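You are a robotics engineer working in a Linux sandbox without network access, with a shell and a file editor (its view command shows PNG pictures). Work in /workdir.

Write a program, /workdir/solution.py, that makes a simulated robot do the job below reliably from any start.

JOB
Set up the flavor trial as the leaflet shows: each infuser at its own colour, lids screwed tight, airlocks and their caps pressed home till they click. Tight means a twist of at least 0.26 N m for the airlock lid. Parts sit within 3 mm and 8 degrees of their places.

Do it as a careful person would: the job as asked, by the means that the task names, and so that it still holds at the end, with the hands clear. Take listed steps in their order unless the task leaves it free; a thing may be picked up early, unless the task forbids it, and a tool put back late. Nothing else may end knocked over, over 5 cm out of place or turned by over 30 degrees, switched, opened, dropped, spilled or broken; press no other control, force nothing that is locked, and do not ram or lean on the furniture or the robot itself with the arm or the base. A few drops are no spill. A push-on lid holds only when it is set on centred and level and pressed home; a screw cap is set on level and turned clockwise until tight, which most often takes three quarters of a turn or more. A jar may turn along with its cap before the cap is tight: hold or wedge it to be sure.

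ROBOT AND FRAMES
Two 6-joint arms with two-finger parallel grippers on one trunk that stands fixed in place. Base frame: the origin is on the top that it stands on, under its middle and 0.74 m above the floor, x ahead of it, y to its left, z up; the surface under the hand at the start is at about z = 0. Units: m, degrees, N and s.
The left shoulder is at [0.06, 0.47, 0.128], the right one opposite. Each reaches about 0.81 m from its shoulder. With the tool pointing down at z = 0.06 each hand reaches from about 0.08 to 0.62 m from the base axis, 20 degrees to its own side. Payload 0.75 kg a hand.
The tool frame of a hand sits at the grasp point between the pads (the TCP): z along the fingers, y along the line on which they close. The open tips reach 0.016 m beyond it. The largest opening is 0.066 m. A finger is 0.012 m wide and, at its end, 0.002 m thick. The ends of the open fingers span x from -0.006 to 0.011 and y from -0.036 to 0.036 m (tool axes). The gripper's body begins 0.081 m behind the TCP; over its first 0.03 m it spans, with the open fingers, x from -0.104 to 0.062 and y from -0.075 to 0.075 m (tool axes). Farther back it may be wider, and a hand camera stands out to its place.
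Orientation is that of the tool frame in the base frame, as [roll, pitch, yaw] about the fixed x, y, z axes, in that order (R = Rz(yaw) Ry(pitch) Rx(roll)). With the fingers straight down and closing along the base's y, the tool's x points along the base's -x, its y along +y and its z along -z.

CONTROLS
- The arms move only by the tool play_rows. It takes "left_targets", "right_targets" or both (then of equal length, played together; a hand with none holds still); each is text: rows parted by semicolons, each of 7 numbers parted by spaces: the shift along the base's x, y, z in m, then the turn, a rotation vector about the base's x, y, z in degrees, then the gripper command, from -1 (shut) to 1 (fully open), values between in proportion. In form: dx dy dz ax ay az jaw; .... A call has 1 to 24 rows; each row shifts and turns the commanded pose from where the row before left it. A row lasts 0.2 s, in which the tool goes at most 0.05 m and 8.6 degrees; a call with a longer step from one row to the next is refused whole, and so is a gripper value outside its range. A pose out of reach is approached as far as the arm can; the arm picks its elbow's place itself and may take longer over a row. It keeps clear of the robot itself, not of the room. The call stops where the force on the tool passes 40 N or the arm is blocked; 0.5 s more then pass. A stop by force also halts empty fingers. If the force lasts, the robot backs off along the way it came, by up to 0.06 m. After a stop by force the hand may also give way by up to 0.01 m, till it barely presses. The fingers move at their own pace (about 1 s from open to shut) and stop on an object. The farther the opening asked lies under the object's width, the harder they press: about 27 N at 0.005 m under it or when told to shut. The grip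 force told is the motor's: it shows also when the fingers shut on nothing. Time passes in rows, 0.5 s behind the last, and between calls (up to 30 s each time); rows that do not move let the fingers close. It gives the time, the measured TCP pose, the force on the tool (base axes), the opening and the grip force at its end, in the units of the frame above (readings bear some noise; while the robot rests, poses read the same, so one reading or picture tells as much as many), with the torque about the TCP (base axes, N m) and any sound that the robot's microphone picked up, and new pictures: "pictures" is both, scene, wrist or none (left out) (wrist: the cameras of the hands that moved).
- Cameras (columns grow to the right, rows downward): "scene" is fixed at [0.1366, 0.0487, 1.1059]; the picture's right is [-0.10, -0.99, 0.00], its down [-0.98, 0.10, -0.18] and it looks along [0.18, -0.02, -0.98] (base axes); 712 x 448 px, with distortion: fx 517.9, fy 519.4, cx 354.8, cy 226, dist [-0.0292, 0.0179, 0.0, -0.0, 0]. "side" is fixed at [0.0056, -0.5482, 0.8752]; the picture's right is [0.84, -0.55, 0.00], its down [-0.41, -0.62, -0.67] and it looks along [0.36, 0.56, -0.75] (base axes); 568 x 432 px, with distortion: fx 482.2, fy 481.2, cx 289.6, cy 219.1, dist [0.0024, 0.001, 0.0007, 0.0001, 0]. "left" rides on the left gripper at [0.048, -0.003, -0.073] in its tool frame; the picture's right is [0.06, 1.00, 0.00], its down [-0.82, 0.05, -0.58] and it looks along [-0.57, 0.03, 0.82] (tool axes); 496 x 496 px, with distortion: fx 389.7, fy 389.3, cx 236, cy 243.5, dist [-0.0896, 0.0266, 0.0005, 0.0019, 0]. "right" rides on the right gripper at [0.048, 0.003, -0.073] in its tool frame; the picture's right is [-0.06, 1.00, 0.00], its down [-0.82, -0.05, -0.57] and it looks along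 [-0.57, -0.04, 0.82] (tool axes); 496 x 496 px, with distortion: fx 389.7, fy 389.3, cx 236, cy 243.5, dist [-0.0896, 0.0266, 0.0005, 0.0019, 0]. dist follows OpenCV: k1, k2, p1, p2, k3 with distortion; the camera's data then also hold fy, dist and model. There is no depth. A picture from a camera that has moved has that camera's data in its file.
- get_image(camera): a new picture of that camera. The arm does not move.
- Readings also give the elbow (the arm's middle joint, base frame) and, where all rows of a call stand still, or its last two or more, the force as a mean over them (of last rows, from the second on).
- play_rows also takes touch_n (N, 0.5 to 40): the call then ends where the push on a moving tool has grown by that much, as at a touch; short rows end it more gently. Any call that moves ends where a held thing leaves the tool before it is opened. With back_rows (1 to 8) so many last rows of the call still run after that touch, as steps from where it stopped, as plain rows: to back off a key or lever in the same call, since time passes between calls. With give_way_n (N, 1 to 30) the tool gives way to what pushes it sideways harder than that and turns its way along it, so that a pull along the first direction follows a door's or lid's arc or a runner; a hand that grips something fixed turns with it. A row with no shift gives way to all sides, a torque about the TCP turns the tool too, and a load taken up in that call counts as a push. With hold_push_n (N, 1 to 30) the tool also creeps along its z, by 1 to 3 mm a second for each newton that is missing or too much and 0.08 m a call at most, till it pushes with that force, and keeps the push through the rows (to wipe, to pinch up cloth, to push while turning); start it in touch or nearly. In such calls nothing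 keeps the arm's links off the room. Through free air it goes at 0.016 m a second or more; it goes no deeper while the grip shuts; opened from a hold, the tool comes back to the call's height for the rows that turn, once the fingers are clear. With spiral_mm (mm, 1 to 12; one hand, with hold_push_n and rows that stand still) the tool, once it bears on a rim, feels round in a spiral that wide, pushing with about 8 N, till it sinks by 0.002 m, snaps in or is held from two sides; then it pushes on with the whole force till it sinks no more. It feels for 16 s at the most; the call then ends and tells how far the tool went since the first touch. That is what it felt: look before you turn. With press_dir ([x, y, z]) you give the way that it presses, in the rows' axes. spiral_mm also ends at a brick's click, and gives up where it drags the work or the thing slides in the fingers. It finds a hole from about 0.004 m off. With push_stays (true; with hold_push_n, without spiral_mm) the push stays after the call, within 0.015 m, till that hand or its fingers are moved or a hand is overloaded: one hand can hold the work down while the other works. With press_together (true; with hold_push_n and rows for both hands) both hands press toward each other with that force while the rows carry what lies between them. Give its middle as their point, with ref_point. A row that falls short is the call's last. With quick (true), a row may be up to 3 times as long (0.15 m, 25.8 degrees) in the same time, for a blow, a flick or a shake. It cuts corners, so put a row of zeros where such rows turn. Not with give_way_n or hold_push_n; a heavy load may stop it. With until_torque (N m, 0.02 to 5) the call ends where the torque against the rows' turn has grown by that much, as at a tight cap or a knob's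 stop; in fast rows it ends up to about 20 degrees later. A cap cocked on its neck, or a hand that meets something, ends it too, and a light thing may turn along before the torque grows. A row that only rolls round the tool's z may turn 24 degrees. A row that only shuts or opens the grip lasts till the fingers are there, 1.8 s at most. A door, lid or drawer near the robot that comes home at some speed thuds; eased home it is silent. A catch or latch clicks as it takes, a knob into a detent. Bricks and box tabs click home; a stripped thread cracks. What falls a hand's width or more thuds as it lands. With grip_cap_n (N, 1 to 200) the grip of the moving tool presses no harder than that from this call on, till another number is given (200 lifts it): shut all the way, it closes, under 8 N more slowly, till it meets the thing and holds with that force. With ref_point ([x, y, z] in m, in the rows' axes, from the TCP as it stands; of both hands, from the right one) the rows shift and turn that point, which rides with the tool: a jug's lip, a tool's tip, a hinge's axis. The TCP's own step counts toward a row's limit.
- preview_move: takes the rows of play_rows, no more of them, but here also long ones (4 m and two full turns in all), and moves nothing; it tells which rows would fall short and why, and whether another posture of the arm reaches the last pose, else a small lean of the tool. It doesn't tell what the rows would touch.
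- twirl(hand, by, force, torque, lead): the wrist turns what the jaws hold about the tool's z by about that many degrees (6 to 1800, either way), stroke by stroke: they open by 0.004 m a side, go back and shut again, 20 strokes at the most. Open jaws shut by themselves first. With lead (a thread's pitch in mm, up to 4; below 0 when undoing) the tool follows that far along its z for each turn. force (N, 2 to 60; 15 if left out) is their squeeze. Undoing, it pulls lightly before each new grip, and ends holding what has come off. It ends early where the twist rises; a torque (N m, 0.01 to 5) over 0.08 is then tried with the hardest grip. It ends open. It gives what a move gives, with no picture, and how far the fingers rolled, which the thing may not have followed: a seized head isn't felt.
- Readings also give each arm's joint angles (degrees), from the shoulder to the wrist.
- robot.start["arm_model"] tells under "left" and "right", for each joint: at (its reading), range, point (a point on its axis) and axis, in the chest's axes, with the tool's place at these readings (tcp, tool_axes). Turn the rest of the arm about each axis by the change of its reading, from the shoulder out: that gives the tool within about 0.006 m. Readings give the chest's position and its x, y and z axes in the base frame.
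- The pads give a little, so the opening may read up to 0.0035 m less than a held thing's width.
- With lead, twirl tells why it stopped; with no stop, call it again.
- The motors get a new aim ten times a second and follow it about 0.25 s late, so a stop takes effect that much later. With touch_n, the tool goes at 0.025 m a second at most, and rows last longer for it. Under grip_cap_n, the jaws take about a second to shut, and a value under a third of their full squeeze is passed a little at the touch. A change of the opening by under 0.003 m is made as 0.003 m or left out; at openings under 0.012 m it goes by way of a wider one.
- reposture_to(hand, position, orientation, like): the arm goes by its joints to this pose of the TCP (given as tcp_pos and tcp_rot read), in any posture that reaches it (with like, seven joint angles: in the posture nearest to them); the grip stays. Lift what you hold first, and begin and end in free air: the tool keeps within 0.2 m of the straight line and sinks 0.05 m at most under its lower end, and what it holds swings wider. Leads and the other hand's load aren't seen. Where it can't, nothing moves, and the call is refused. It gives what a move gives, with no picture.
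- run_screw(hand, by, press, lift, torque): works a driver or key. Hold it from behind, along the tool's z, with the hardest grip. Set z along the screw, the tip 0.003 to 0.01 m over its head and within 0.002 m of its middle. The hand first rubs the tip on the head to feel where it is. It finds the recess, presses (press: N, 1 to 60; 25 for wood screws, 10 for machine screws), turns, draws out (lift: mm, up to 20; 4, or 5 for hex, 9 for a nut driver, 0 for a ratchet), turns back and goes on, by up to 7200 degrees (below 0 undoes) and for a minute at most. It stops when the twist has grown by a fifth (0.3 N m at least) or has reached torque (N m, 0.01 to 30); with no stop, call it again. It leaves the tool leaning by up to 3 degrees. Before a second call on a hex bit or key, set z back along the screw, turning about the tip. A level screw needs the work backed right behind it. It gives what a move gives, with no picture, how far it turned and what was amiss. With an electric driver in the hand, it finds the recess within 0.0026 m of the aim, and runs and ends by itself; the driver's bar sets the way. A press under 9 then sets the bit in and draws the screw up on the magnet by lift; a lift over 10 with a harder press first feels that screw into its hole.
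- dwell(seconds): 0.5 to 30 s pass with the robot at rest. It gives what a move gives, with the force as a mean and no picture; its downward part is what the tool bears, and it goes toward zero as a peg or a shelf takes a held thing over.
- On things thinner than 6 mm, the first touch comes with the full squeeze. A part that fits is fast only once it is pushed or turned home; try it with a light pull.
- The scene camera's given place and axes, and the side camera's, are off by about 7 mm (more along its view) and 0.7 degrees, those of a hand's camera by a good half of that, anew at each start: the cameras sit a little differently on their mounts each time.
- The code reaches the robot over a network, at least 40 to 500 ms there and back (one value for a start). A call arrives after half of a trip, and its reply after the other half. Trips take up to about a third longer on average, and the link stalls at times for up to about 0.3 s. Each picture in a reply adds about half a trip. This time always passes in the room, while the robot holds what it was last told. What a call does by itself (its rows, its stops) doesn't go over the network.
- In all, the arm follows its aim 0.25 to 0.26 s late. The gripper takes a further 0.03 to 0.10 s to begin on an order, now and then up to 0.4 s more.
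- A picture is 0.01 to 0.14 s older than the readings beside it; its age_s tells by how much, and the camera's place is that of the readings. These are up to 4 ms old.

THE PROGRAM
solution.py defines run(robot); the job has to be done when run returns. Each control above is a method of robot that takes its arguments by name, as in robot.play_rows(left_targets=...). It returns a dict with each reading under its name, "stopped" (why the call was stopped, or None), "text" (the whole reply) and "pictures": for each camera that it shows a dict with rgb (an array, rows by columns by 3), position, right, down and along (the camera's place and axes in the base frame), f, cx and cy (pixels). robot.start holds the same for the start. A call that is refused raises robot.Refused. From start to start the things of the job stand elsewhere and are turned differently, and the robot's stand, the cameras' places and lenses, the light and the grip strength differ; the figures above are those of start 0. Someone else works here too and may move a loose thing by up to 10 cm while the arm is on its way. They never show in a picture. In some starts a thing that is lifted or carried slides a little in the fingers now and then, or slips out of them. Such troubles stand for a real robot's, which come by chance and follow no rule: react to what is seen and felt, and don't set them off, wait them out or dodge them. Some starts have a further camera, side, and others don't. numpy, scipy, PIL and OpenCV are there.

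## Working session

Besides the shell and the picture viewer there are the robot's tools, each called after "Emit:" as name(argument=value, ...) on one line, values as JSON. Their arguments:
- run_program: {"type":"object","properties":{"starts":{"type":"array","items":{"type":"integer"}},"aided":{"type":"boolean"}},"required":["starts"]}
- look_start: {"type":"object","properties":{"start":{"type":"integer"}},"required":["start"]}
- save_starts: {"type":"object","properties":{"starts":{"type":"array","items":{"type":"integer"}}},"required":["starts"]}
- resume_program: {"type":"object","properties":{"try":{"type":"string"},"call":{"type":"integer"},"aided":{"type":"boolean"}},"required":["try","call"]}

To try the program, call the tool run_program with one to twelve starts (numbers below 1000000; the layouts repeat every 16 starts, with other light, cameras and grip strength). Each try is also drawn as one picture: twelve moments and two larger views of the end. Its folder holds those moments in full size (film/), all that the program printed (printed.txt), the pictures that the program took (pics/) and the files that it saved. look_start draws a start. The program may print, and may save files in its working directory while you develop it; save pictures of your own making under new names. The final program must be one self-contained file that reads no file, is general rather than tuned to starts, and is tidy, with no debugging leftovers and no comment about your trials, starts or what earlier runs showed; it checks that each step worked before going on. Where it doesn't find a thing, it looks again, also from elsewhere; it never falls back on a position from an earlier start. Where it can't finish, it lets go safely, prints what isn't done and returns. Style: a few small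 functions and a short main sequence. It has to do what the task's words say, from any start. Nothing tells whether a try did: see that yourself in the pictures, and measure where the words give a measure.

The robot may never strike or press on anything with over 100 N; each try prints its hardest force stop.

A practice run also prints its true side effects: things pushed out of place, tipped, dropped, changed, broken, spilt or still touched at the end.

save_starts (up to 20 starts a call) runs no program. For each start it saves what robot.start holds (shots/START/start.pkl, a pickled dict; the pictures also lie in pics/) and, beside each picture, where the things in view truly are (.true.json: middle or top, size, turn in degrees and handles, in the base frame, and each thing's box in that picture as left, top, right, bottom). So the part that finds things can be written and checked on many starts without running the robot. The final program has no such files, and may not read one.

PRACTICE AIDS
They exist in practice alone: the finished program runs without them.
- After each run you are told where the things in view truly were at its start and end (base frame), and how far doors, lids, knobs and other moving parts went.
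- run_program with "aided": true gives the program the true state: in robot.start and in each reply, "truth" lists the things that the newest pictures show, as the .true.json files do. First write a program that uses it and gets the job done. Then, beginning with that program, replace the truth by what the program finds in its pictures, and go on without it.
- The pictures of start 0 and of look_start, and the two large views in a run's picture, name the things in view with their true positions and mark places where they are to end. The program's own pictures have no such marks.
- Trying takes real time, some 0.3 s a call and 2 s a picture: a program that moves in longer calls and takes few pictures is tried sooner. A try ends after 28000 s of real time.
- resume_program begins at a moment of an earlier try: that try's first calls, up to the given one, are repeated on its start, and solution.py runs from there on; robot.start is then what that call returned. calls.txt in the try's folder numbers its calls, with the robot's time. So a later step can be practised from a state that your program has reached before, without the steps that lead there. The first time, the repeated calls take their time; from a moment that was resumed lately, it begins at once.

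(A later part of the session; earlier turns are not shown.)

Emit:
run_program(starts=[32,33,34,35,36,39,40,43], aided=true)

```text
start 32: the program ran to its end; ended at 600 s after 348 calls; force stops 0; side effects: none; picture: runs/037_start32/film.png
truly, at the start (base frame, m): jar holder middle [0.33, 0.04, 0.017], turned -90.0 degrees; trial jar middle [0.13, 0.026, 0.048], turned -160.0 degrees; ginger infuser middle [0.456, 0.291, 0.024], turned 6.0 degrees; airlock bell middle [0.479, -0.149, 0.019], turned 88.0 degrees; trial jar middle [0.384, 0.421, 0.048], turned -169.0 degrees; berry infuser middle [0.279, 0.444, 0.024], turned 23.0 degrees; airlock bell middle [0.524, -0.013, 0.019], turned 76.0 degrees; trial jar middle [0.489, 0.406, 0.048], turned -41.0 degrees; mint infuser middle [0.343, 0.323, 0.024], turned -74.0 degrees; airlock bell middle [0.092, -0.085, 0.019], turned 157.0 degrees; stick thermometer middle [0.455, -0.05, 0.067], turned -90.0 degrees; airlock lid middle [0.232, -0.248, 0.011], turned 132.0 degrees; airlock body middle [0.407, 0.162, 0.018], turned -157.0 degrees; airlock cap middle [0.235, 0.197, 0.006], turned 169.0 degrees; airlock lid middle [0.337, -0.193, 0.011], turned -29.0 degrees; airlock body middle [0.484, 0.2, 0.018], turned 142.0 degrees
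truly, at the end (base frame, m): jar holder middle [0.33, 0.04, 0.017], turned -90.0 degrees; trial jar middle [0.333, -0.032, 0.056], turned -161.0 degrees; ginger infuser middle [0.334, 0.158, 0.083], turned 4.0 degrees; airlock bell middle [0.479, -0.149, 0.019], turned 88.0 degrees; trial jar middle [0.334, 0.157, 0.056], turned -170.0 degrees; berry infuser middle [0.333, 0.063, 0.083], turned 21.0 degrees; airlock bell middle [0.524, -0.013, 0.019], turned 76.0 degrees; trial jar middle [0.333, 0.063, 0.056], turned -41.0 degrees; mint infuser middle [0.293, 0.255, 0.022], turned -34.0 degrees; airlock bell middle [0.092, -0.085, 0.019], turned 157.0 degrees; stick thermometer middle [0.455, -0.05, 0.067], turned -90.0 degrees; airlock lid middle [0.232, -0.248, 0.011], turned 132.0 degrees; airlock body middle [0.407, 0.162, 0.018], turned -157.0 degrees; airlock cap middle [0.235, 0.197, 0.006], turned 169.0 degrees; airlock lid middle [0.337, -0.193, 0.011], turned -29.0 degrees; airlock body middle [0.484, 0.2, 0.018], turned 142.0 degrees
Trying again: the jar is not where it was
Trying again: the left arm was stopped: stopped in row 5 (left hand): the held thing left the tool; the commanded pose is now the measured one
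Trying again: the infuser is not where it was
Trying again: the infuser is not where it was
Trying again: the infuser is not where it was
Trying again: the infuser is not where it was
Trying again: the infuser is not where it was
Trying again: the infuser is not where it was
Trying again: the infuser is not where it was
Not done: lid, lid, lid, airlock cap, airlock cap, airlock cap, infuser, airlock body, airlock body, airlock body, airlock bell, airlock bell, airlock bell, thermometer

start 33: the program ran to its end; ended at 988 s after 633 calls; force stops 8, the hardest at 58 N; side effects: none; picture: runs/037_start33/film.png
truly, at the start (base frame, m): jar holder middle [0.315, -0.015, 0.017], turned -86.0 degrees; trial jar middle [0.149, 0.249, 0.048], turned -17.0 degrees; ginger infuser middle [0.465, 0.281, 0.024], turned -133.0 degrees; airlock bell middle [0.337, -0.379, 0.019], turned -133.0 degrees; trial jar middle [0.285, 0.253, 0.048], turned 98.0 degrees; berry infuser middle [0.188, 0.359, 0.024], turned -174.0 degrees; airlock bell middle [0.279, -0.304, 0.019], turned -22.0 degrees; trial jar middle [0.384, 0.24, 0.048], turned -78.0 degrees; mint infuser middle [0.286, 0.352, 0.024], turned -90.0 degrees; airlock bell middle [0.45, -0.264, 0.019], turned -107.0 degrees; stick thermometer middle [0.405, -0.1, 0.067], turned -90.0 degrees; airlock lid middle [0.178, -0.232, 0.011], turned 15.0 degrees; airlock body middle [0.476, 0.148, 0.018], turned -61.0 degrees; airlock cap middle [0.112, 0.1, 0.006], turned 139.0 degrees; airlock lid middle [0.305, -0.238, 0.011], turned -90.0 degrees; airlock body middle [0.488, -0.069, 0.018], turned -17.0 degrees
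truly, at the end (base frame, m): jar holder middle [0.314, -0.016, 0.017], turned -86.0 degrees; trial jar middle [0.316, 0.008, 0.056], turned -116.0 degrees; ginger infuser middle [0.31, 0.103, 0.082], turned 132.0 degrees; airlock bell middle [0.337, -0.379, 0.019], turned -133.0 degrees; trial jar middle [0.31, 0.103, 0.056], turned 1.0 degrees; berry infuser middle [0.316, 0.008, 0.082], turned 174.0 degrees; airlock bell middle [0.279, -0.304, 0.019], turned -22.0 degrees; trial jar middle [0.322, -0.088, 0.056], turned -50.0 degrees; mint infuser middle [0.322, -0.088, 0.082], turned -75.0 degrees; airlock bell middle [0.45, -0.264, 0.019], turned -107.0 degrees; stick thermometer middle [0.405, -0.1, 0.067], turned -90.0 degrees; airlock lid middle [0.316, 0.008, 0.103], turned 90.0 degrees; airlock body middle [0.476, 0.148, 0.018], turned -61.0 degrees; airlock cap middle [0.112, 0.1, 0.006], turned 139.0 degrees; airlock lid middle [0.322, -0.088, 0.103], turned -18.0 degrees; airlock body middle [0.488, -0.069, 0.018], turned -17.0 degrees
Trying again: the right arm was stopped: stopped in row 3 (right hand): the force on the tool passed its limit at 55 N (the readings are from after the stop); the commanded pose is now the measured one
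Trying again: the right arm was stopped: stopped in row 3 (right hand): the force on the tool passed its limit at 52 N (the readings are from after the stop); the commanded pose is now the measured one
Trying again: the right arm was stopped: stopped in row 3 (right hand): the force on the tool passed its limit at 58 N (the readings are from after the stop); the commanded pose is now the measured one
Trying again: the right arm was stopped: stopped in row 2 (right hand): the force on the tool passed its limit at 51 N (the readings are from after the stop); the commanded pose is now the measured one
Trying again: the right arm was stopped: stopped in row 3 (right hand): the force on the tool passed its limit at 54 N (the readings are from after the stop); the commanded pose is now the measured one
Trying again: the right arm was stopped: stopped in row 3 (right hand): the force on the tool passed its limit at 49 N (the readings are from after the stop); the commanded pose is now the measured one
Trying again: the right arm was stopped: stopped in row 3 (right hand): the force on the tool passed its limit at 48 N (the readings are from after the stop); the commanded pose is now the measured one
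Trying again: the right arm was stopped: stopped in row 3 (right hand): the force on the tool passed its limit at 53 N (the readings are from after the stop); the commanded pose is now the measured one
Not done: airlock cap, airlock cap, airlock cap, airlock body, airlock body, airlock body, airlock bell, airlock bell, airlock bell, thermometer

start 34: the program ran to its end; ended at 1470 s after 940 calls; force stops 0; side effects: trial jar is still touched; picture: runs/037_start34/film.png
truly, at the start (base frame, m): jar holder middle [0.33, -0.01, 0.017], turned -90.0 degrees; trial jar middle [0.139, 0.095, 0.048], turned 88.0 degrees; ginger infuser middle [0.517, 0.303, 0.024], turned 111.0 degrees; airlock bell middle [0.404, -0.053, 0.019], turned 117.0 degrees; trial jar middle [0.172, 0.298, 0.048], turned 62.0 degrees; berry infuser middle [0.369, 0.28, 0.024], turned -164.0 degrees; airlock bell middle [0.544, -0.291, 0.019], turned -175.0 degrees; trial jar middle [0.458, 0.216, 0.048], turned 141.0 degrees; mint infuser middle [0.38, 0.382, 0.024], turned 104.0 degrees; airlock bell middle [0.271, -0.35, 0.019], turned -154.0 degrees; stick thermometer middle [0.455, -0.1, 0.067], turned -90.0 degrees; airlock lid middle [0.22, -0.245, 0.011], turned -75.0 degrees; airlock body middle [0.487, -0.188, 0.018], turned 87.0 degrees; airlock cap middle [0.231, -0.014, 0.006], turned -95.0 degrees; airlock lid middle [0.355, -0.231, 0.011], turned -71.0 degrees; airlock body middle [0.275, 0.28, 0.018], turned 93.0 degrees
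truly, at the end (base frame, m): jar holder middle [0.329, -0.011, 0.017], turned -91.0 degrees; trial jar middle [0.148, -0.415, 0.129], turned -25.0 degrees; ginger infuser middle [0.333, 0.107, 0.083], turned 4.0 degrees; airlock bell middle [0.332, 0.106, 0.154], turned 115.0 degrees; trial jar middle [0.334, 0.107, 0.056], turned -42.0 degrees; berry infuser middle [0.333, 0.012, 0.083], turned 175.0 degrees; airlock bell middle [0.332, 0.013, 0.154], turned -91.0 degrees; trial jar middle [0.333, 0.011, 0.056], turned 36.0 degrees; mint infuser middle [0.149, -0.414, 0.156], turned 82.0 degrees; airlock bell middle [0.18, -0.517, 0.01], turned -69.0 degrees; stick thermometer middle [0.455, -0.1, 0.067], turned -90.0 degrees; airlock lid middle [0.333, 0.011, 0.103], turned -10.0 degrees; airlock body middle [0.268, -0.567, 0.018], turned -120.0 degrees; airlock cap middle [0.231, -0.014, 0.006], turned -95.0 degrees; airlock lid middle [0.334, 0.107, 0.103], turned -2.0 degrees; airlock body middle [0.334, 0.107, 0.136], turned 18.0 degrees
Trying again: the airlock bell did not stay in its place
Trying again: the right arm was stopped: stopped in row 24 (right hand): the arm was blocked (upper arm on something outside); the commanded pose is now the measured one
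Trying again: the airlock bell is not where it was
Trying again: the airlock bell is not where it was
Trying again: the airlock bell is not where it was
Trying again: the airlock bell is not where it was
Trying again: the airlock bell is not where it was
Trying again: the airlock bell is not where it was
Trying again: the airlock bell is not where it was

start 35: the program ran to its end; ended at 960 s after 614 calls; force stops 0; side effects: none; picture: runs/037_start35/film.png
truly, at the start (base frame, m): jar holder middle [0.277, 0.012, 0.017], turned 89.0 degrees; trial jar middle [0.188, 0.253, 0.048], turned -95.0 degrees; ginger infuser middle [0.391, 0.359, 0.024], turned -97.0 degrees; airlock bell middle [0.202, -0.12, 0.019], turned -112.0 degrees; trial jar middle [0.567, 0.199, 0.048], turned 136.0 degrees; berry infuser middle [0.202, 0.359, 0.024], turned 80.0 degrees; airlock bell middle [0.384, -0.335, 0.019], turned -156.0 degrees; trial jar middle [0.387, 0.192, 0.048], turned 56.0 degrees; mint infuser middle [0.293, 0.265, 0.024], turned -116.0 degrees; airlock bell middle [0.503, -0.072, 0.019], turned -129.0 degrees; stick thermometer middle [0.388, -0.083, 0.067], turned -101.0 degrees; airlock lid middle [0.178, -0.302, 0.011], turned 70.0 degrees; airlock body middle [0.477, 0.243, 0.018], turned -176.0 degrees; airlock cap middle [0.124, 0.043, 0.006], turned -60.0 degrees; airlock lid middle [0.285, -0.235, 0.011], turned -41.0 degrees; airlock body middle [0.137, 0.146, 0.018], turned 102.0 degrees
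truly, at the end (base frame, m): jar holder middle [0.276, 0.013, 0.017], turned 89.0 degrees; trial jar middle [0.291, 0.12, 0.06], turned -41.0 degrees; ginger infuser middle [0.339, -0.277, 0.028], turned -10.0 degrees; airlock bell middle [0.202, -0.12, 0.019], turned -112.0 degrees; trial jar middle [0.272, -0.011, 0.056], turned 53.0 degrees; berry infuser middle [0.272, -0.01, 0.082], turned 80.0 degrees; airlock bell middle [0.384, -0.335, 0.019], turned -156.0 degrees; trial jar middle [0.335, -0.304, 0.027], turned 170.0 degrees; mint infuser middle [0.306, 0.144, 0.06], turned 170.0 degrees; airlock bell middle [0.503, -0.072, 0.019], turned -129.0 degrees; stick thermometer middle [0.388, -0.083, 0.067], turned -101.0 degrees; airlock lid middle [0.343, -0.257, 0.028], turned -14.0 degrees; airlock body middle [0.477, 0.243, 0.018], turned -176.0 degrees; airlock cap middle [0.124, 0.043, 0.006], turned -60.0 degrees; airlock lid middle [0.272, -0.011, 0.103], turned 50.0 degrees; airlock body middle [0.137, 0.146, 0.018], turned 102.0 degrees
Trying again: the lid did not stay in its place
Trying again: the lid is not where it was
Trying again: the lid is not where it was
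Trying again: the lid is not where it was
Trying again: the lid is not where it was
Trying again: the lid is not where it was
Trying again: the lid is not where it was
Trying again: the lid is not where it was
Not done: lid, airlock cap, airlock cap, airlock cap, airlock body, airlock body, airlock body, airlock bell, airlock bell, airlock bell, thermometer

start 36: the program ran to its end; ended at 1018 s after 522 calls; force stops 0; side effects: none; picture: runs/037_start36/film.png
truly, at the start (base frame, m): jar holder middle [0.361, 0.053, 0.017], turned -85.0 degrees; trial jar middle [0.124, -0.035, 0.048], turned 73.0 degrees; ginger infuser middle [0.538, 0.287, 0.024], turned 89.0 degrees; airlock bell middle [0.209, -0.098, 0.019], turned -151.0 degrees; trial jar middle [0.299, 0.294, 0.048], turned 162.0 degrees; berry infuser middle [0.196, 0.317, 0.024], turned -60.0 degrees; airlock bell middle [0.125, -0.253, 0.019], turned -154.0 degrees; trial jar middle [0.127, 0.122, 0.048], turned 58.0 degrees; mint infuser middle [0.414, 0.287, 0.024], turned 7.0 degrees; airlock bell middle [0.172, -0.164, 0.019], turned 46.0 degrees; stick thermometer middle [0.455, -0.05, 0.067], turned -90.0 degrees; airlock lid middle [0.267, -0.17, 0.011], turned -94.0 degrees; airlock body middle [0.267, 0.414, 0.018], turned -79.0 degrees; airlock cap middle [0.219, 0.128, 0.006], turned 114.0 degrees; airlock lid middle [0.356, -0.209, 0.011], turned -103.0 degrees; airlock body middle [0.534, -0.072, 0.018], turned 155.0 degrees
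truly, at the end (base frame, m): jar holder middle [0.36, 0.053, 0.017], turned -85.0 degrees; trial jar middle [0.37, -0.019, 0.056], turned 68.0 degrees; ginger infuser middle [0.354, 0.17, 0.083], turned 93.0 degrees; airlock bell middle [0.209, -0.098, 0.019], turned -151.0 degrees; trial jar middle [0.353, 0.171, 0.056], turned 160.0 degrees; berry infuser middle [0.4, 0.131, 0.059], turned -51.0 degrees; airlock bell middle [0.125, -0.253, 0.019], turned -154.0 degrees; trial jar middle [0.379, 0.112, 0.06], turned -48.0 degrees; mint infuser middle [0.369, -0.019, 0.082], turned 33.0 degrees; airlock bell middle [0.172, -0.164, 0.019], turned 46.0 degrees; stick thermometer middle [0.455, -0.05, 0.067], turned -90.0 degrees; airlock lid middle [0.267, -0.17, 0.011], turned -94.0 degrees; airlock body middle [0.267, 0.414, 0.018], turned -79.0 degrees; airlock cap middle [0.219, 0.128, 0.006], turned 114.0 degrees; airlock lid middle [0.37, -0.019, 0.103], turned -34.0 degrees; airlock body middle [0.534, -0.072, 0.018], turned 155.0 degrees
Trying again: the lid did not stay in its place
Trying again: the lid is not where it was
Trying again: the lid is not where it was
Trying again: the lid is not where it was
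Trying again: the lid is not where it was
Trying again: the lid is not where it was
Trying again: the lid is not where it was
Trying again: the lid is not where it was
Not done: lid, lid, airlock cap, airlock cap, airlock cap, airlock body, airlock body, airlock body, airlock bell, airlock bell, airlock bell, thermometer

start 39: the program ran to its end; ended at 660 s after 381 calls; force stops 0; side effects: none; picture: runs/037_start39/film.png
truly, at the start (base frame, m): jar holder middle [0.335, 0.007, 0.017], turned -90.0 degrees; trial jar middle [0.076, 0.213, 0.048], turned -156.0 degrees; ginger infuser middle [0.483, 0.378, 0.024], turned 29.0 degrees; airlock bell middle [0.465, -0.34, 0.019], turned -33.0 degrees; trial jar middle [0.227, 0.419, 0.048], turned 15.0 degrees; berry infuser middle [0.138, 0.306, 0.024], turned -101.0 degrees; airlock bell middle [0.412, -0.284, 0.019], turned -67.0 degrees; trial jar middle [0.48, 0.156, 0.048], turned -66.0 degrees; mint infuser middle [0.268, 0.33, 0.024], turned 93.0 degrees; airlock bell middle [0.154, -0.116, 0.019], turned -102.0 degrees; stick thermometer middle [0.473, -0.107, 0.067], turned -89.0 degrees; airlock lid middle [0.204, -0.222, 0.011], turned -111.0 degrees; airlock body middle [0.418, -0.029, 0.026], turned 25.0 degrees; airlock cap middle [0.238, 0.262, 0.006], turned 163.0 degrees; airlock lid middle [0.34, -0.24, 0.011], turned 48.0 degrees; airlock body middle [0.368, 0.278, 0.018], turned -144.0 degrees
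truly, at the end (base frame, m): jar holder middle [0.335, 0.006, 0.017], turned -90.0 degrees; trial jar middle [0.339, 0.03, 0.056], turned -155.0 degrees; ginger infuser middle [0.337, 0.124, 0.083], turned 26.0 degrees; airlock bell middle [0.465, -0.34, 0.019], turned -33.0 degrees; trial jar middle [0.338, 0.124, 0.056], turned 15.0 degrees; berry infuser middle [0.34, 0.029, 0.083], turned 9.0 degrees; airlock bell middle [0.412, -0.284, 0.019], turned -67.0 degrees; trial jar middle [0.339, -0.066, 0.056], turned 155.0 degrees; mint infuser middle [0.339, -0.066, 0.083], turned -145.0 degrees; airlock bell middle [0.154, -0.116, 0.019], turned -102.0 degrees; stick thermometer middle [0.473, -0.107, 0.067], turned -89.0 degrees; airlock lid middle [0.138, -0.285, 0.011], turned -111.0 degrees; airlock body middle [0.418, -0.029, 0.026], turned 25.0 degrees; airlock cap middle [0.238, 0.262, 0.006], turned 163.0 degrees; airlock lid middle [0.277, -0.042, 0.025], turned -102.0 degrees; airlock body middle [0.368, 0.278, 0.018], turned -144.0 degrees
Trying again: the lid is not where it was
Trying again: the lid did not stay in its place
Trying again: the lid is not where it was
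Trying again: the lid is not where it was
Trying again: the lid is not where it was
Trying again: the lid is not where it was
Trying again: the lid is not where it was
Trying again: the lid is not where it was
Not done: lid, lid, lid, airlock cap, airlock cap, airlock cap, airlock body, airlock body, airlock body, airlock bell, airlock bell, airlock bell, thermometer

start 40: the program ran to its end; ended at 879 s after 627 calls; force stops 0; side effects: trial jar is still touched; picture: runs/037_start40/film.png
truly, at the start (base frame, m): jar holder middle [0.32, 0.016, 0.017], turned -91.0 degrees; trial jar middle [0.36, 0.405, 0.048], turned -80.0 degrees; ginger infuser middle [0.504, 0.379, 0.024], turned -116.0 degrees; airlock bell middle [0.115, -0.104, 0.019], turned 174.0 degrees; trial jar middle [0.596, 0.24, 0.048], turned -110.0 degrees; berry infuser middle [0.269, 0.269, 0.024], turned 80.0 degrees; airlock bell middle [0.465, -0.158, 0.019], turned 108.0 degrees; trial jar middle [0.113, 0.28, 0.048], turned -108.0 degrees; mint infuser middle [0.391, 0.295, 0.024], turned 65.0 degrees; airlock bell middle [0.518, 0.095, 0.019], turned 99.0 degrees; stick thermometer middle [0.45, -0.062, 0.067], turned -77.0 degrees; airlock lid middle [0.201, -0.196, 0.011], turned -3.0 degrees; airlock body middle [0.511, 0.162, 0.018], turned 24.0 degrees; airlock cap middle [0.1, 0.064, 0.006], turned 164.0 degrees; airlock lid middle [0.286, -0.258, 0.011], turned -90.0 degrees; airlock body middle [0.48, 0.221, 0.018], turned 66.0 degrees
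truly, at the end (base frame, m): jar holder middle [0.319, 0.015, 0.017], turned -91.0 degrees; trial jar middle [0.325, 0.133, 0.056], turned -81.0 degrees; ginger infuser middle [0.504, 0.379, 0.024], turned -116.0 degrees; airlock bell middle [0.115, -0.104, 0.019], turned 174.0 degrees; trial jar middle [0.235, 0.654, 0.306], turned -86.0 degrees; berry infuser middle [0.269, 0.269, 0.024], turned 80.0 degrees; airlock bell middle [0.465, -0.158, 0.019], turned 108.0 degrees; trial jar middle [0.323, 0.038, 0.056], turned -112.0 degrees; mint infuser middle [0.391, 0.295, 0.024], turned 65.0 degrees; airlock bell middle [0.518, 0.095, 0.019], turned 99.0 degrees; stick thermometer middle [0.45, -0.062, 0.067], turned -77.0 degrees; airlock lid middle [0.201, -0.196, 0.011], turned -3.0 degrees; airlock body middle [0.511, 0.162, 0.018], turned 24.0 degrees; airlock cap middle [0.1, 0.064, 0.006], turned 164.0 degrees; airlock lid middle [0.286, -0.258, 0.011], turned -90.0 degrees; airlock body middle [0.48, 0.221, 0.018], turned 66.0 degrees
Trying again: the jar does not go in
Trying again: the jar does not go in
Trying again: the jar does not go in
Trying again: the jar does not go in
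Trying again: the jar does not go in
Trying again: the left arm was stopped: stopped in row 6 (left hand): the held thing left the tool; the commanded pose is now the measured one
Trying again: the holder is not where it was
Trying again: the holder is not where it was
Not done: lid, lid, lid, airlock cap, airlock cap, airlock cap, infuser, infuser, infuser, airlock body, airlock body, airlock body, airlock bell, airlock bell, airlock bell, jar, thermometer

start 43: the program ran to its end; ended at 1010 s after 558 calls; force stops 0; side effects: none; picture: runs/037_start43/film.png
truly, at the start (base frame, m): jar holder middle [0.28, -0.01, 0.017], turned -90.0 degrees; trial jar middle [0.189, -0.09, 0.048], turned -112.0 degrees; ginger infuser middle [0.523, 0.257, 0.024], turned -47.0 degrees; airlock bell middle [0.178, -0.182, 0.019], turned -142.0 degrees; trial jar middle [0.37, 0.31, 0.048], turned -4.0 degrees; berry infuser middle [0.139, 0.33, 0.024], turned 22.0 degrees; airlock bell middle [0.355, -0.137, 0.019], turned 59.0 degrees; trial jar middle [0.385, 0.194, 0.048], turned -32.0 degrees; mint infuser middle [0.294, 0.24, 0.024], turned -154.0 degrees; airlock bell middle [0.469, -0.085, 0.019], turned -45.0 degrees; stick thermometer middle [0.405, -0.1, 0.067], turned -90.0 degrees; airlock lid middle [0.075, -0.164, 0.011], turned 87.0 degrees; airlock body middle [0.362, 0.031, 0.018], turned 162.0 degrees; airlock cap middle [0.136, 0.121, 0.006], turned -71.0 degrees; airlock lid middle [0.17, -0.262, 0.011], turned 118.0 degrees; airlock body middle [0.464, 0.109, 0.018], turned -151.0 degrees
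truly, at the end (base frame, m): jar holder middle [0.28, -0.01, 0.017], turned -90.0 degrees; trial jar middle [0.258, -0.121, 0.06], turned -44.0 degrees; ginger infuser middle [0.284, 0.107, 0.083], turned -41.0 degrees; airlock bell middle [0.178, -0.182, 0.019], turned -142.0 degrees; trial jar middle [0.283, 0.108, 0.056], turned -5.0 degrees; berry infuser middle [0.283, 0.012, 0.082], turned 28.0 degrees; airlock bell middle [0.355, -0.137, 0.019], turned 59.0 degrees; trial jar middle [0.284, 0.012, 0.056], turned -121.0 degrees; mint infuser middle [0.237, -0.142, 0.059], turned -43.0 degrees; airlock bell middle [0.469, -0.085, 0.019], turned -45.0 degrees; stick thermometer middle [0.406, -0.099, 0.067], turned -91.0 degrees; airlock lid middle [0.075, -0.164, 0.011], turned 87.0 degrees; airlock body middle [0.088, 0.215, 0.018], turned 122.0 degrees; airlock cap middle [0.136, 0.121, 0.006], turned -71.0 degrees; airlock lid middle [0.284, 0.012, 0.103], turned -38.0 degrees; airlock body middle [0.464, 0.109, 0.018], turned -151.0 degrees
Trying again: the fingers came down on something
Trying again: the lid did not stay in its place
Trying again: the lid is not where it was
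Trying again: the lid is not where it was
Trying again: the lid is not where it was
Trying again: the lid is not where it was
Trying again: the lid is not where it was
Trying again: the lid is not where it was
Trying again: the lid is not where it was
Not done: lid, lid, airlock cap, airlock cap, airlock cap, airlock body, airlock body, airlock body, airlock bell, airlock bell, airlock bell, thermometer
```

```bash
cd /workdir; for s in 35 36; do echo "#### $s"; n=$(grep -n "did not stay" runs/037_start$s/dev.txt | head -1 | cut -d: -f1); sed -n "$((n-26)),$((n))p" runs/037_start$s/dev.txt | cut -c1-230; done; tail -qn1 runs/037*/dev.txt
```

```text
#### 35
[482] twist -> 0.23 lean 0.0 q6 -127 off [ 2.8 -3.4] z 108.3 F [5.4 3.5 8.5] Mz 0.23 w 54.4 g 30 | lid [270, -109, 104]/2 rel 79 jar 82 holder [276, 12] 89
[485] === advance lid t 741
[485] pick_up lid right slot 2 tilt 24 head 50 open 66 cost 3.1 turn 70 at [ 452. -192.   11.]
[489]   fit examine lid 0.67/1.00 moved [-3.8  0.4  1.6] tilt 0.0
[494] reach_in -> [ 0.2 -0.8  0.4] F [-6.5 -4.4  2.5] Mz 0.04 w 65.9 g 0
[495]   fit examine lid 0.58/0.96 moved [ 0.9 -0.2  0.1] tilt 0.1
[496] pick_up -> lid right slot 2 tilt 24 head 50 open 66 cost 1.7 turn 50 at [ 449.1 -191.8   12.7] F [-5.6 -3.6  1.6] Mz -0.02 w 55.0 g 33 grasp off [3.1 0.  8.2]
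[499]   fit see_held lid 0.60/0.86 moved [ 0.3  0.3 -0.1] tilt 0.8
[499]   fit see_place holder 0.58/0.03 moved [-2.3 -2.6 -0.5] tilt 0.0 | err [-0.5 -2.5 -0.5] tilt 0
[499]   fit see_place infuser 0.59/0.52 moved [-1.7 -1.5 -0.1] tilt 0.9 | err [-0.3 -2.1 -0.1] tilt 0
[508] lower -> False s(-4.3,-1.1,2.8) s(1.8,1.4,4.3) s(1.4,2.1,4.8) s(-1.6,-0.9,-3.3) 106(-1.4,-0.4,-1.6|3) 103(-1.1,0.0,0.2|5) 100(-0.5,0.5,3.5|9) 96(-0.3,0.5,6.6|10)
[511]   fit see_held lid 0.59/0.86 moved [ 0.1  0.  -0. ] tilt 1.8
[511]   fit see_place holder 0.31/0.03 moved [-1.2  1.5 -0.1] tilt 0.0 | err [ 0.6  1.6 -0.1] tilt 0
[511]   fit see_place infuser 0.56/0.64 moved [-1.6 -1.9 -0.4] tilt 0.7 | err [-0.2 -2.5 -0.4] tilt 0
[520] lower -> True s(-3.1,1.3,2.7) s(0.6,-0.2,3.5) s(0.7,1.5,4.6) s(0.1,-0.7,0.0) 106(-0.1,-0.7,-0.4|4) 103(-0.6,-0.3,0.0|3) 100(-0.1,-0.4,-0.5|5) 96(0.8,1.2,3.3|10)
[524]   fit check_seat lid 0.67/1.00 moved [ 0.2 -0.1  4. ] tilt 0.2
[524] === advance lid t 793
[524] screw_down lid slot 2
[531]   fit check_seat lid 0.73/1.00 moved [-1.7 -1.2  3.5] tilt 0.3
[536] reach_in -> [-0.4  0.9 -1.5] F [ 0.9 -0.8  2.9] Mz -0.12 w 64.3 g 0
[538] twist -> 0.20 lean 0.0 q6 -95 off [-0.6  0.4] z 116.0 F [0.8 0.8 6.6] Mz 0.20 w 54.6 g 32 | lid [272, -11, 103]/0 rel 145 jar -95 holder [276, 13] 89
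[539] twist -> 0.17 lean 0.0 q6 -34 off [-0.5  0.1] z 115.5 F [ 0.3  1.4 10. ] Mz 0.17 w 54.6 g 32 | lid [272, -11, 103]/0 rel 146 jar -96 holder [276, 13] 89
[540] twist -> 0.17 lean 0.0 q6 27 off [-0.7  0.3] z 114.6 F [ 2.5 -3.8 10.3] Mz 0.17 w 54.6 g 32 | lid [272, -11, 103]/0 rel 146 jar -96 holder [276, 13] 89
[541] twist -> 0.13 lean 0.0 q6 88 off [-0.7  0.4] z 113.9 F [-0.7  3.5  7.7] Mz 0.13 w 54.6 g 33 | lid [272, -11, 103]/0 rel 146 jar -96 holder [276, 13] 89
[542] twist -> 0.15 lean 0.0 q6 150 off [-0.1  0.2] z 113.4 F [-2.2  6.3  7.6] Mz 0.15 w 54.6 g 32 | lid [272, -11, 103]/0 rel 147 jar -97 holder [276, 13] 89
[549]   fit check_seat lid 0.16/1.00 moved [ 2.9 -4.7 -7.2] tilt 2.8
[549] !!! MISHAP the lid did not stay in its place
#### 36
[339] twist -> 0.33 lean 5.2 q6 -144 off [ 1.5 -5.7] z 114.9 F [ 9.3 12.7  5.3] Mz 0.32 w 54.9 g 33 | lid [371, -23, 104]/4 rel 259 jar 95 holder [360, 53] -85
[340] twist -> 0.22 lean 6.0 q6 -137 off [ 1.4 -6.8] z 114.7 F [ 7.2 10.   3.6] Mz 0.20 w 54.9 g 33 | lid [371, -24, 104]/4 rel 259 jar 88 holder [360, 53] -85
[341] twist -> 0.25 lean 6.7 q6 -130 off [ 2.7 -8.5] z 114.9 F [ 9.  10.1  6.2] Mz 0.26 w 54.9 g 33 | lid [372, -26, 105]/5 rel 260 jar 80 holder [360, 53] -85
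[342] twist -> 0.67 lean 7.5 q6 -124 off [ 2.2 -9.4] z 115.1 F [6.5 8.  4.5] Mz 0.67 w 54.9 g 33 | lid [372, -26, 105]/6 rel 258 jar 76 holder [360, 53] -85
[343] twist -> 0.17 lean 0.0 q6 -113 off [-0.6  2.8] z 114.0 F [ -9.2 -13.7  -0.8] Mz 0.17 w 54.9 g 33 | lid [369, -16, 104]/2 rel 258 jar 68 holder [360, 53] -85
[346] === advance lid t 643
[346] pick_up lid right slot 1 tilt 24 head 30 open 66 cost 3.6 turn 80 at [ 500. -180.   11.]
[350]   fit examine lid 0.70/1.00 moved [ 1.5 -1.8  1.5] tilt 0.1
[355] reach_in -> [1.2 0.2 0.1] F [-7.8 -4.9  1.9] Mz 0.04 w 65.9 g 0
[356]   fit examine lid 0.59/0.96 moved [-0.2 -0.3 -0.1] tilt 0.1
[357] pick_up -> lid right slot 1 tilt 24 head 30 open 66 cost 2.8 turn 80 at [ 501.3 -182.1   12.4] F [-6.6 -2.8  0.9] Mz -0.07 w 55.3 g 33 grasp off [3.7 0.  8.9]
[360]   fit see_held lid 0.68/0.86 moved [0.4 0.9 0.3] tilt 0.9
[360]   fit see_place holder 0.64/0.05 moved [-1.3  0.  -0.4] tilt 0.0 | err [-0.6  2.9 -0.4] tilt 0
[360]   fit see_place infuser 0.52/0.50 moved [-0.9 -0.3  0.1] tilt 0.2 | err [0.7 2.  0.1] tilt 0
[368] lower -> True s(-2.1,2.6,0.5) s(1.0,0.2,-3.6) s(0.4,0.4,-0.9) 106(0.3,0.7,-1.0|4) 103(0.4,1.1,1.0|5) 100(0.3,0.8,-0.1|7) 96(0.3,1.0,3.4|8)
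[372]   fit check_seat lid 0.74/1.00 moved [ 0.3 -0.2  4.5] tilt 0.2
[372] === advance lid t 687
[372] screw_down lid slot 1
[379]   fit check_seat lid 0.74/1.00 moved [-1.7  0.7  4. ] tilt 0.5
[384] reach_in -> [ 0.1  0.5 -1. ] F [ 2.2 -1.3  4.7] Mz 0.12 w 63.6 g 0
[386] twist -> 0.17 lean 0.0 q6 -95 off [-0. -0.] z 116.8 F [0.3 0.6 7.9] Mz 0.17 w 54.6 g 33 | lid [370, -19, 103]/0 rel 268 jar 58 holder [360, 53] -85
[387] twist -> 0.11 lean 0.0 q6 -34 off [ 0.6 -0.6] z 116.1 F [ 5.8 -7.3 11.3] Mz 0.11 w 54.6 g 33 | lid [370, -19, 103]/0 rel 268 jar 58 holder [360, 53] -85
[388] twist -> 0.19 lean 0.0 q6 27 off [ 0.3 -0.8] z 115.6 F [-0.5  1.7  5.8] Mz 0.19 w 54.6 g 32 | lid [370, -19, 103]/0 rel 269 jar 57 holder [360, 53] -85
[389] twist -> 0.14 lean 0.0 q6 88 off [ 0.3 -1. ] z 114.9 F [0.3 1.2 5.5] Mz 0.14 w 54.6 g 33 | lid [370, -19, 103]/0 rel 269 jar 57 holder [360, 53] -85
[390] twist -> 0.17 lean 0.0 q6 149 off [ 0.2 -0.9] z 114.1 F [ 4.2 -5.9 12.3] Mz 0.17 w 54.6 g 33 | lid [370, -19, 103]/0 rel 271 jar 55 holder [360, 53] -85
[397]   fit check_seat lid 0.18/1.00 moved [ 5.2 -3.9 -5.5] tilt 3.3
[397] !!! MISHAP the lid did not stay in its place
[348] END t 600 real 511 cpu 47 mem 257
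[633] END t 988 real 1037 cpu 72 mem 257
[940] END t 1470 real 1625 cpu 75 mem 258
[614] END t 960 real 1009 cpu 56 mem 250
[522] END t 1018 real 908 cpu 56 mem 257
[381] END t 660 real 604 cpu 48 mem 257
[627] END t 879 real 858 cpu 73 mem 254
[558] END t 1010 real 893 cpu 70 mem 253
```

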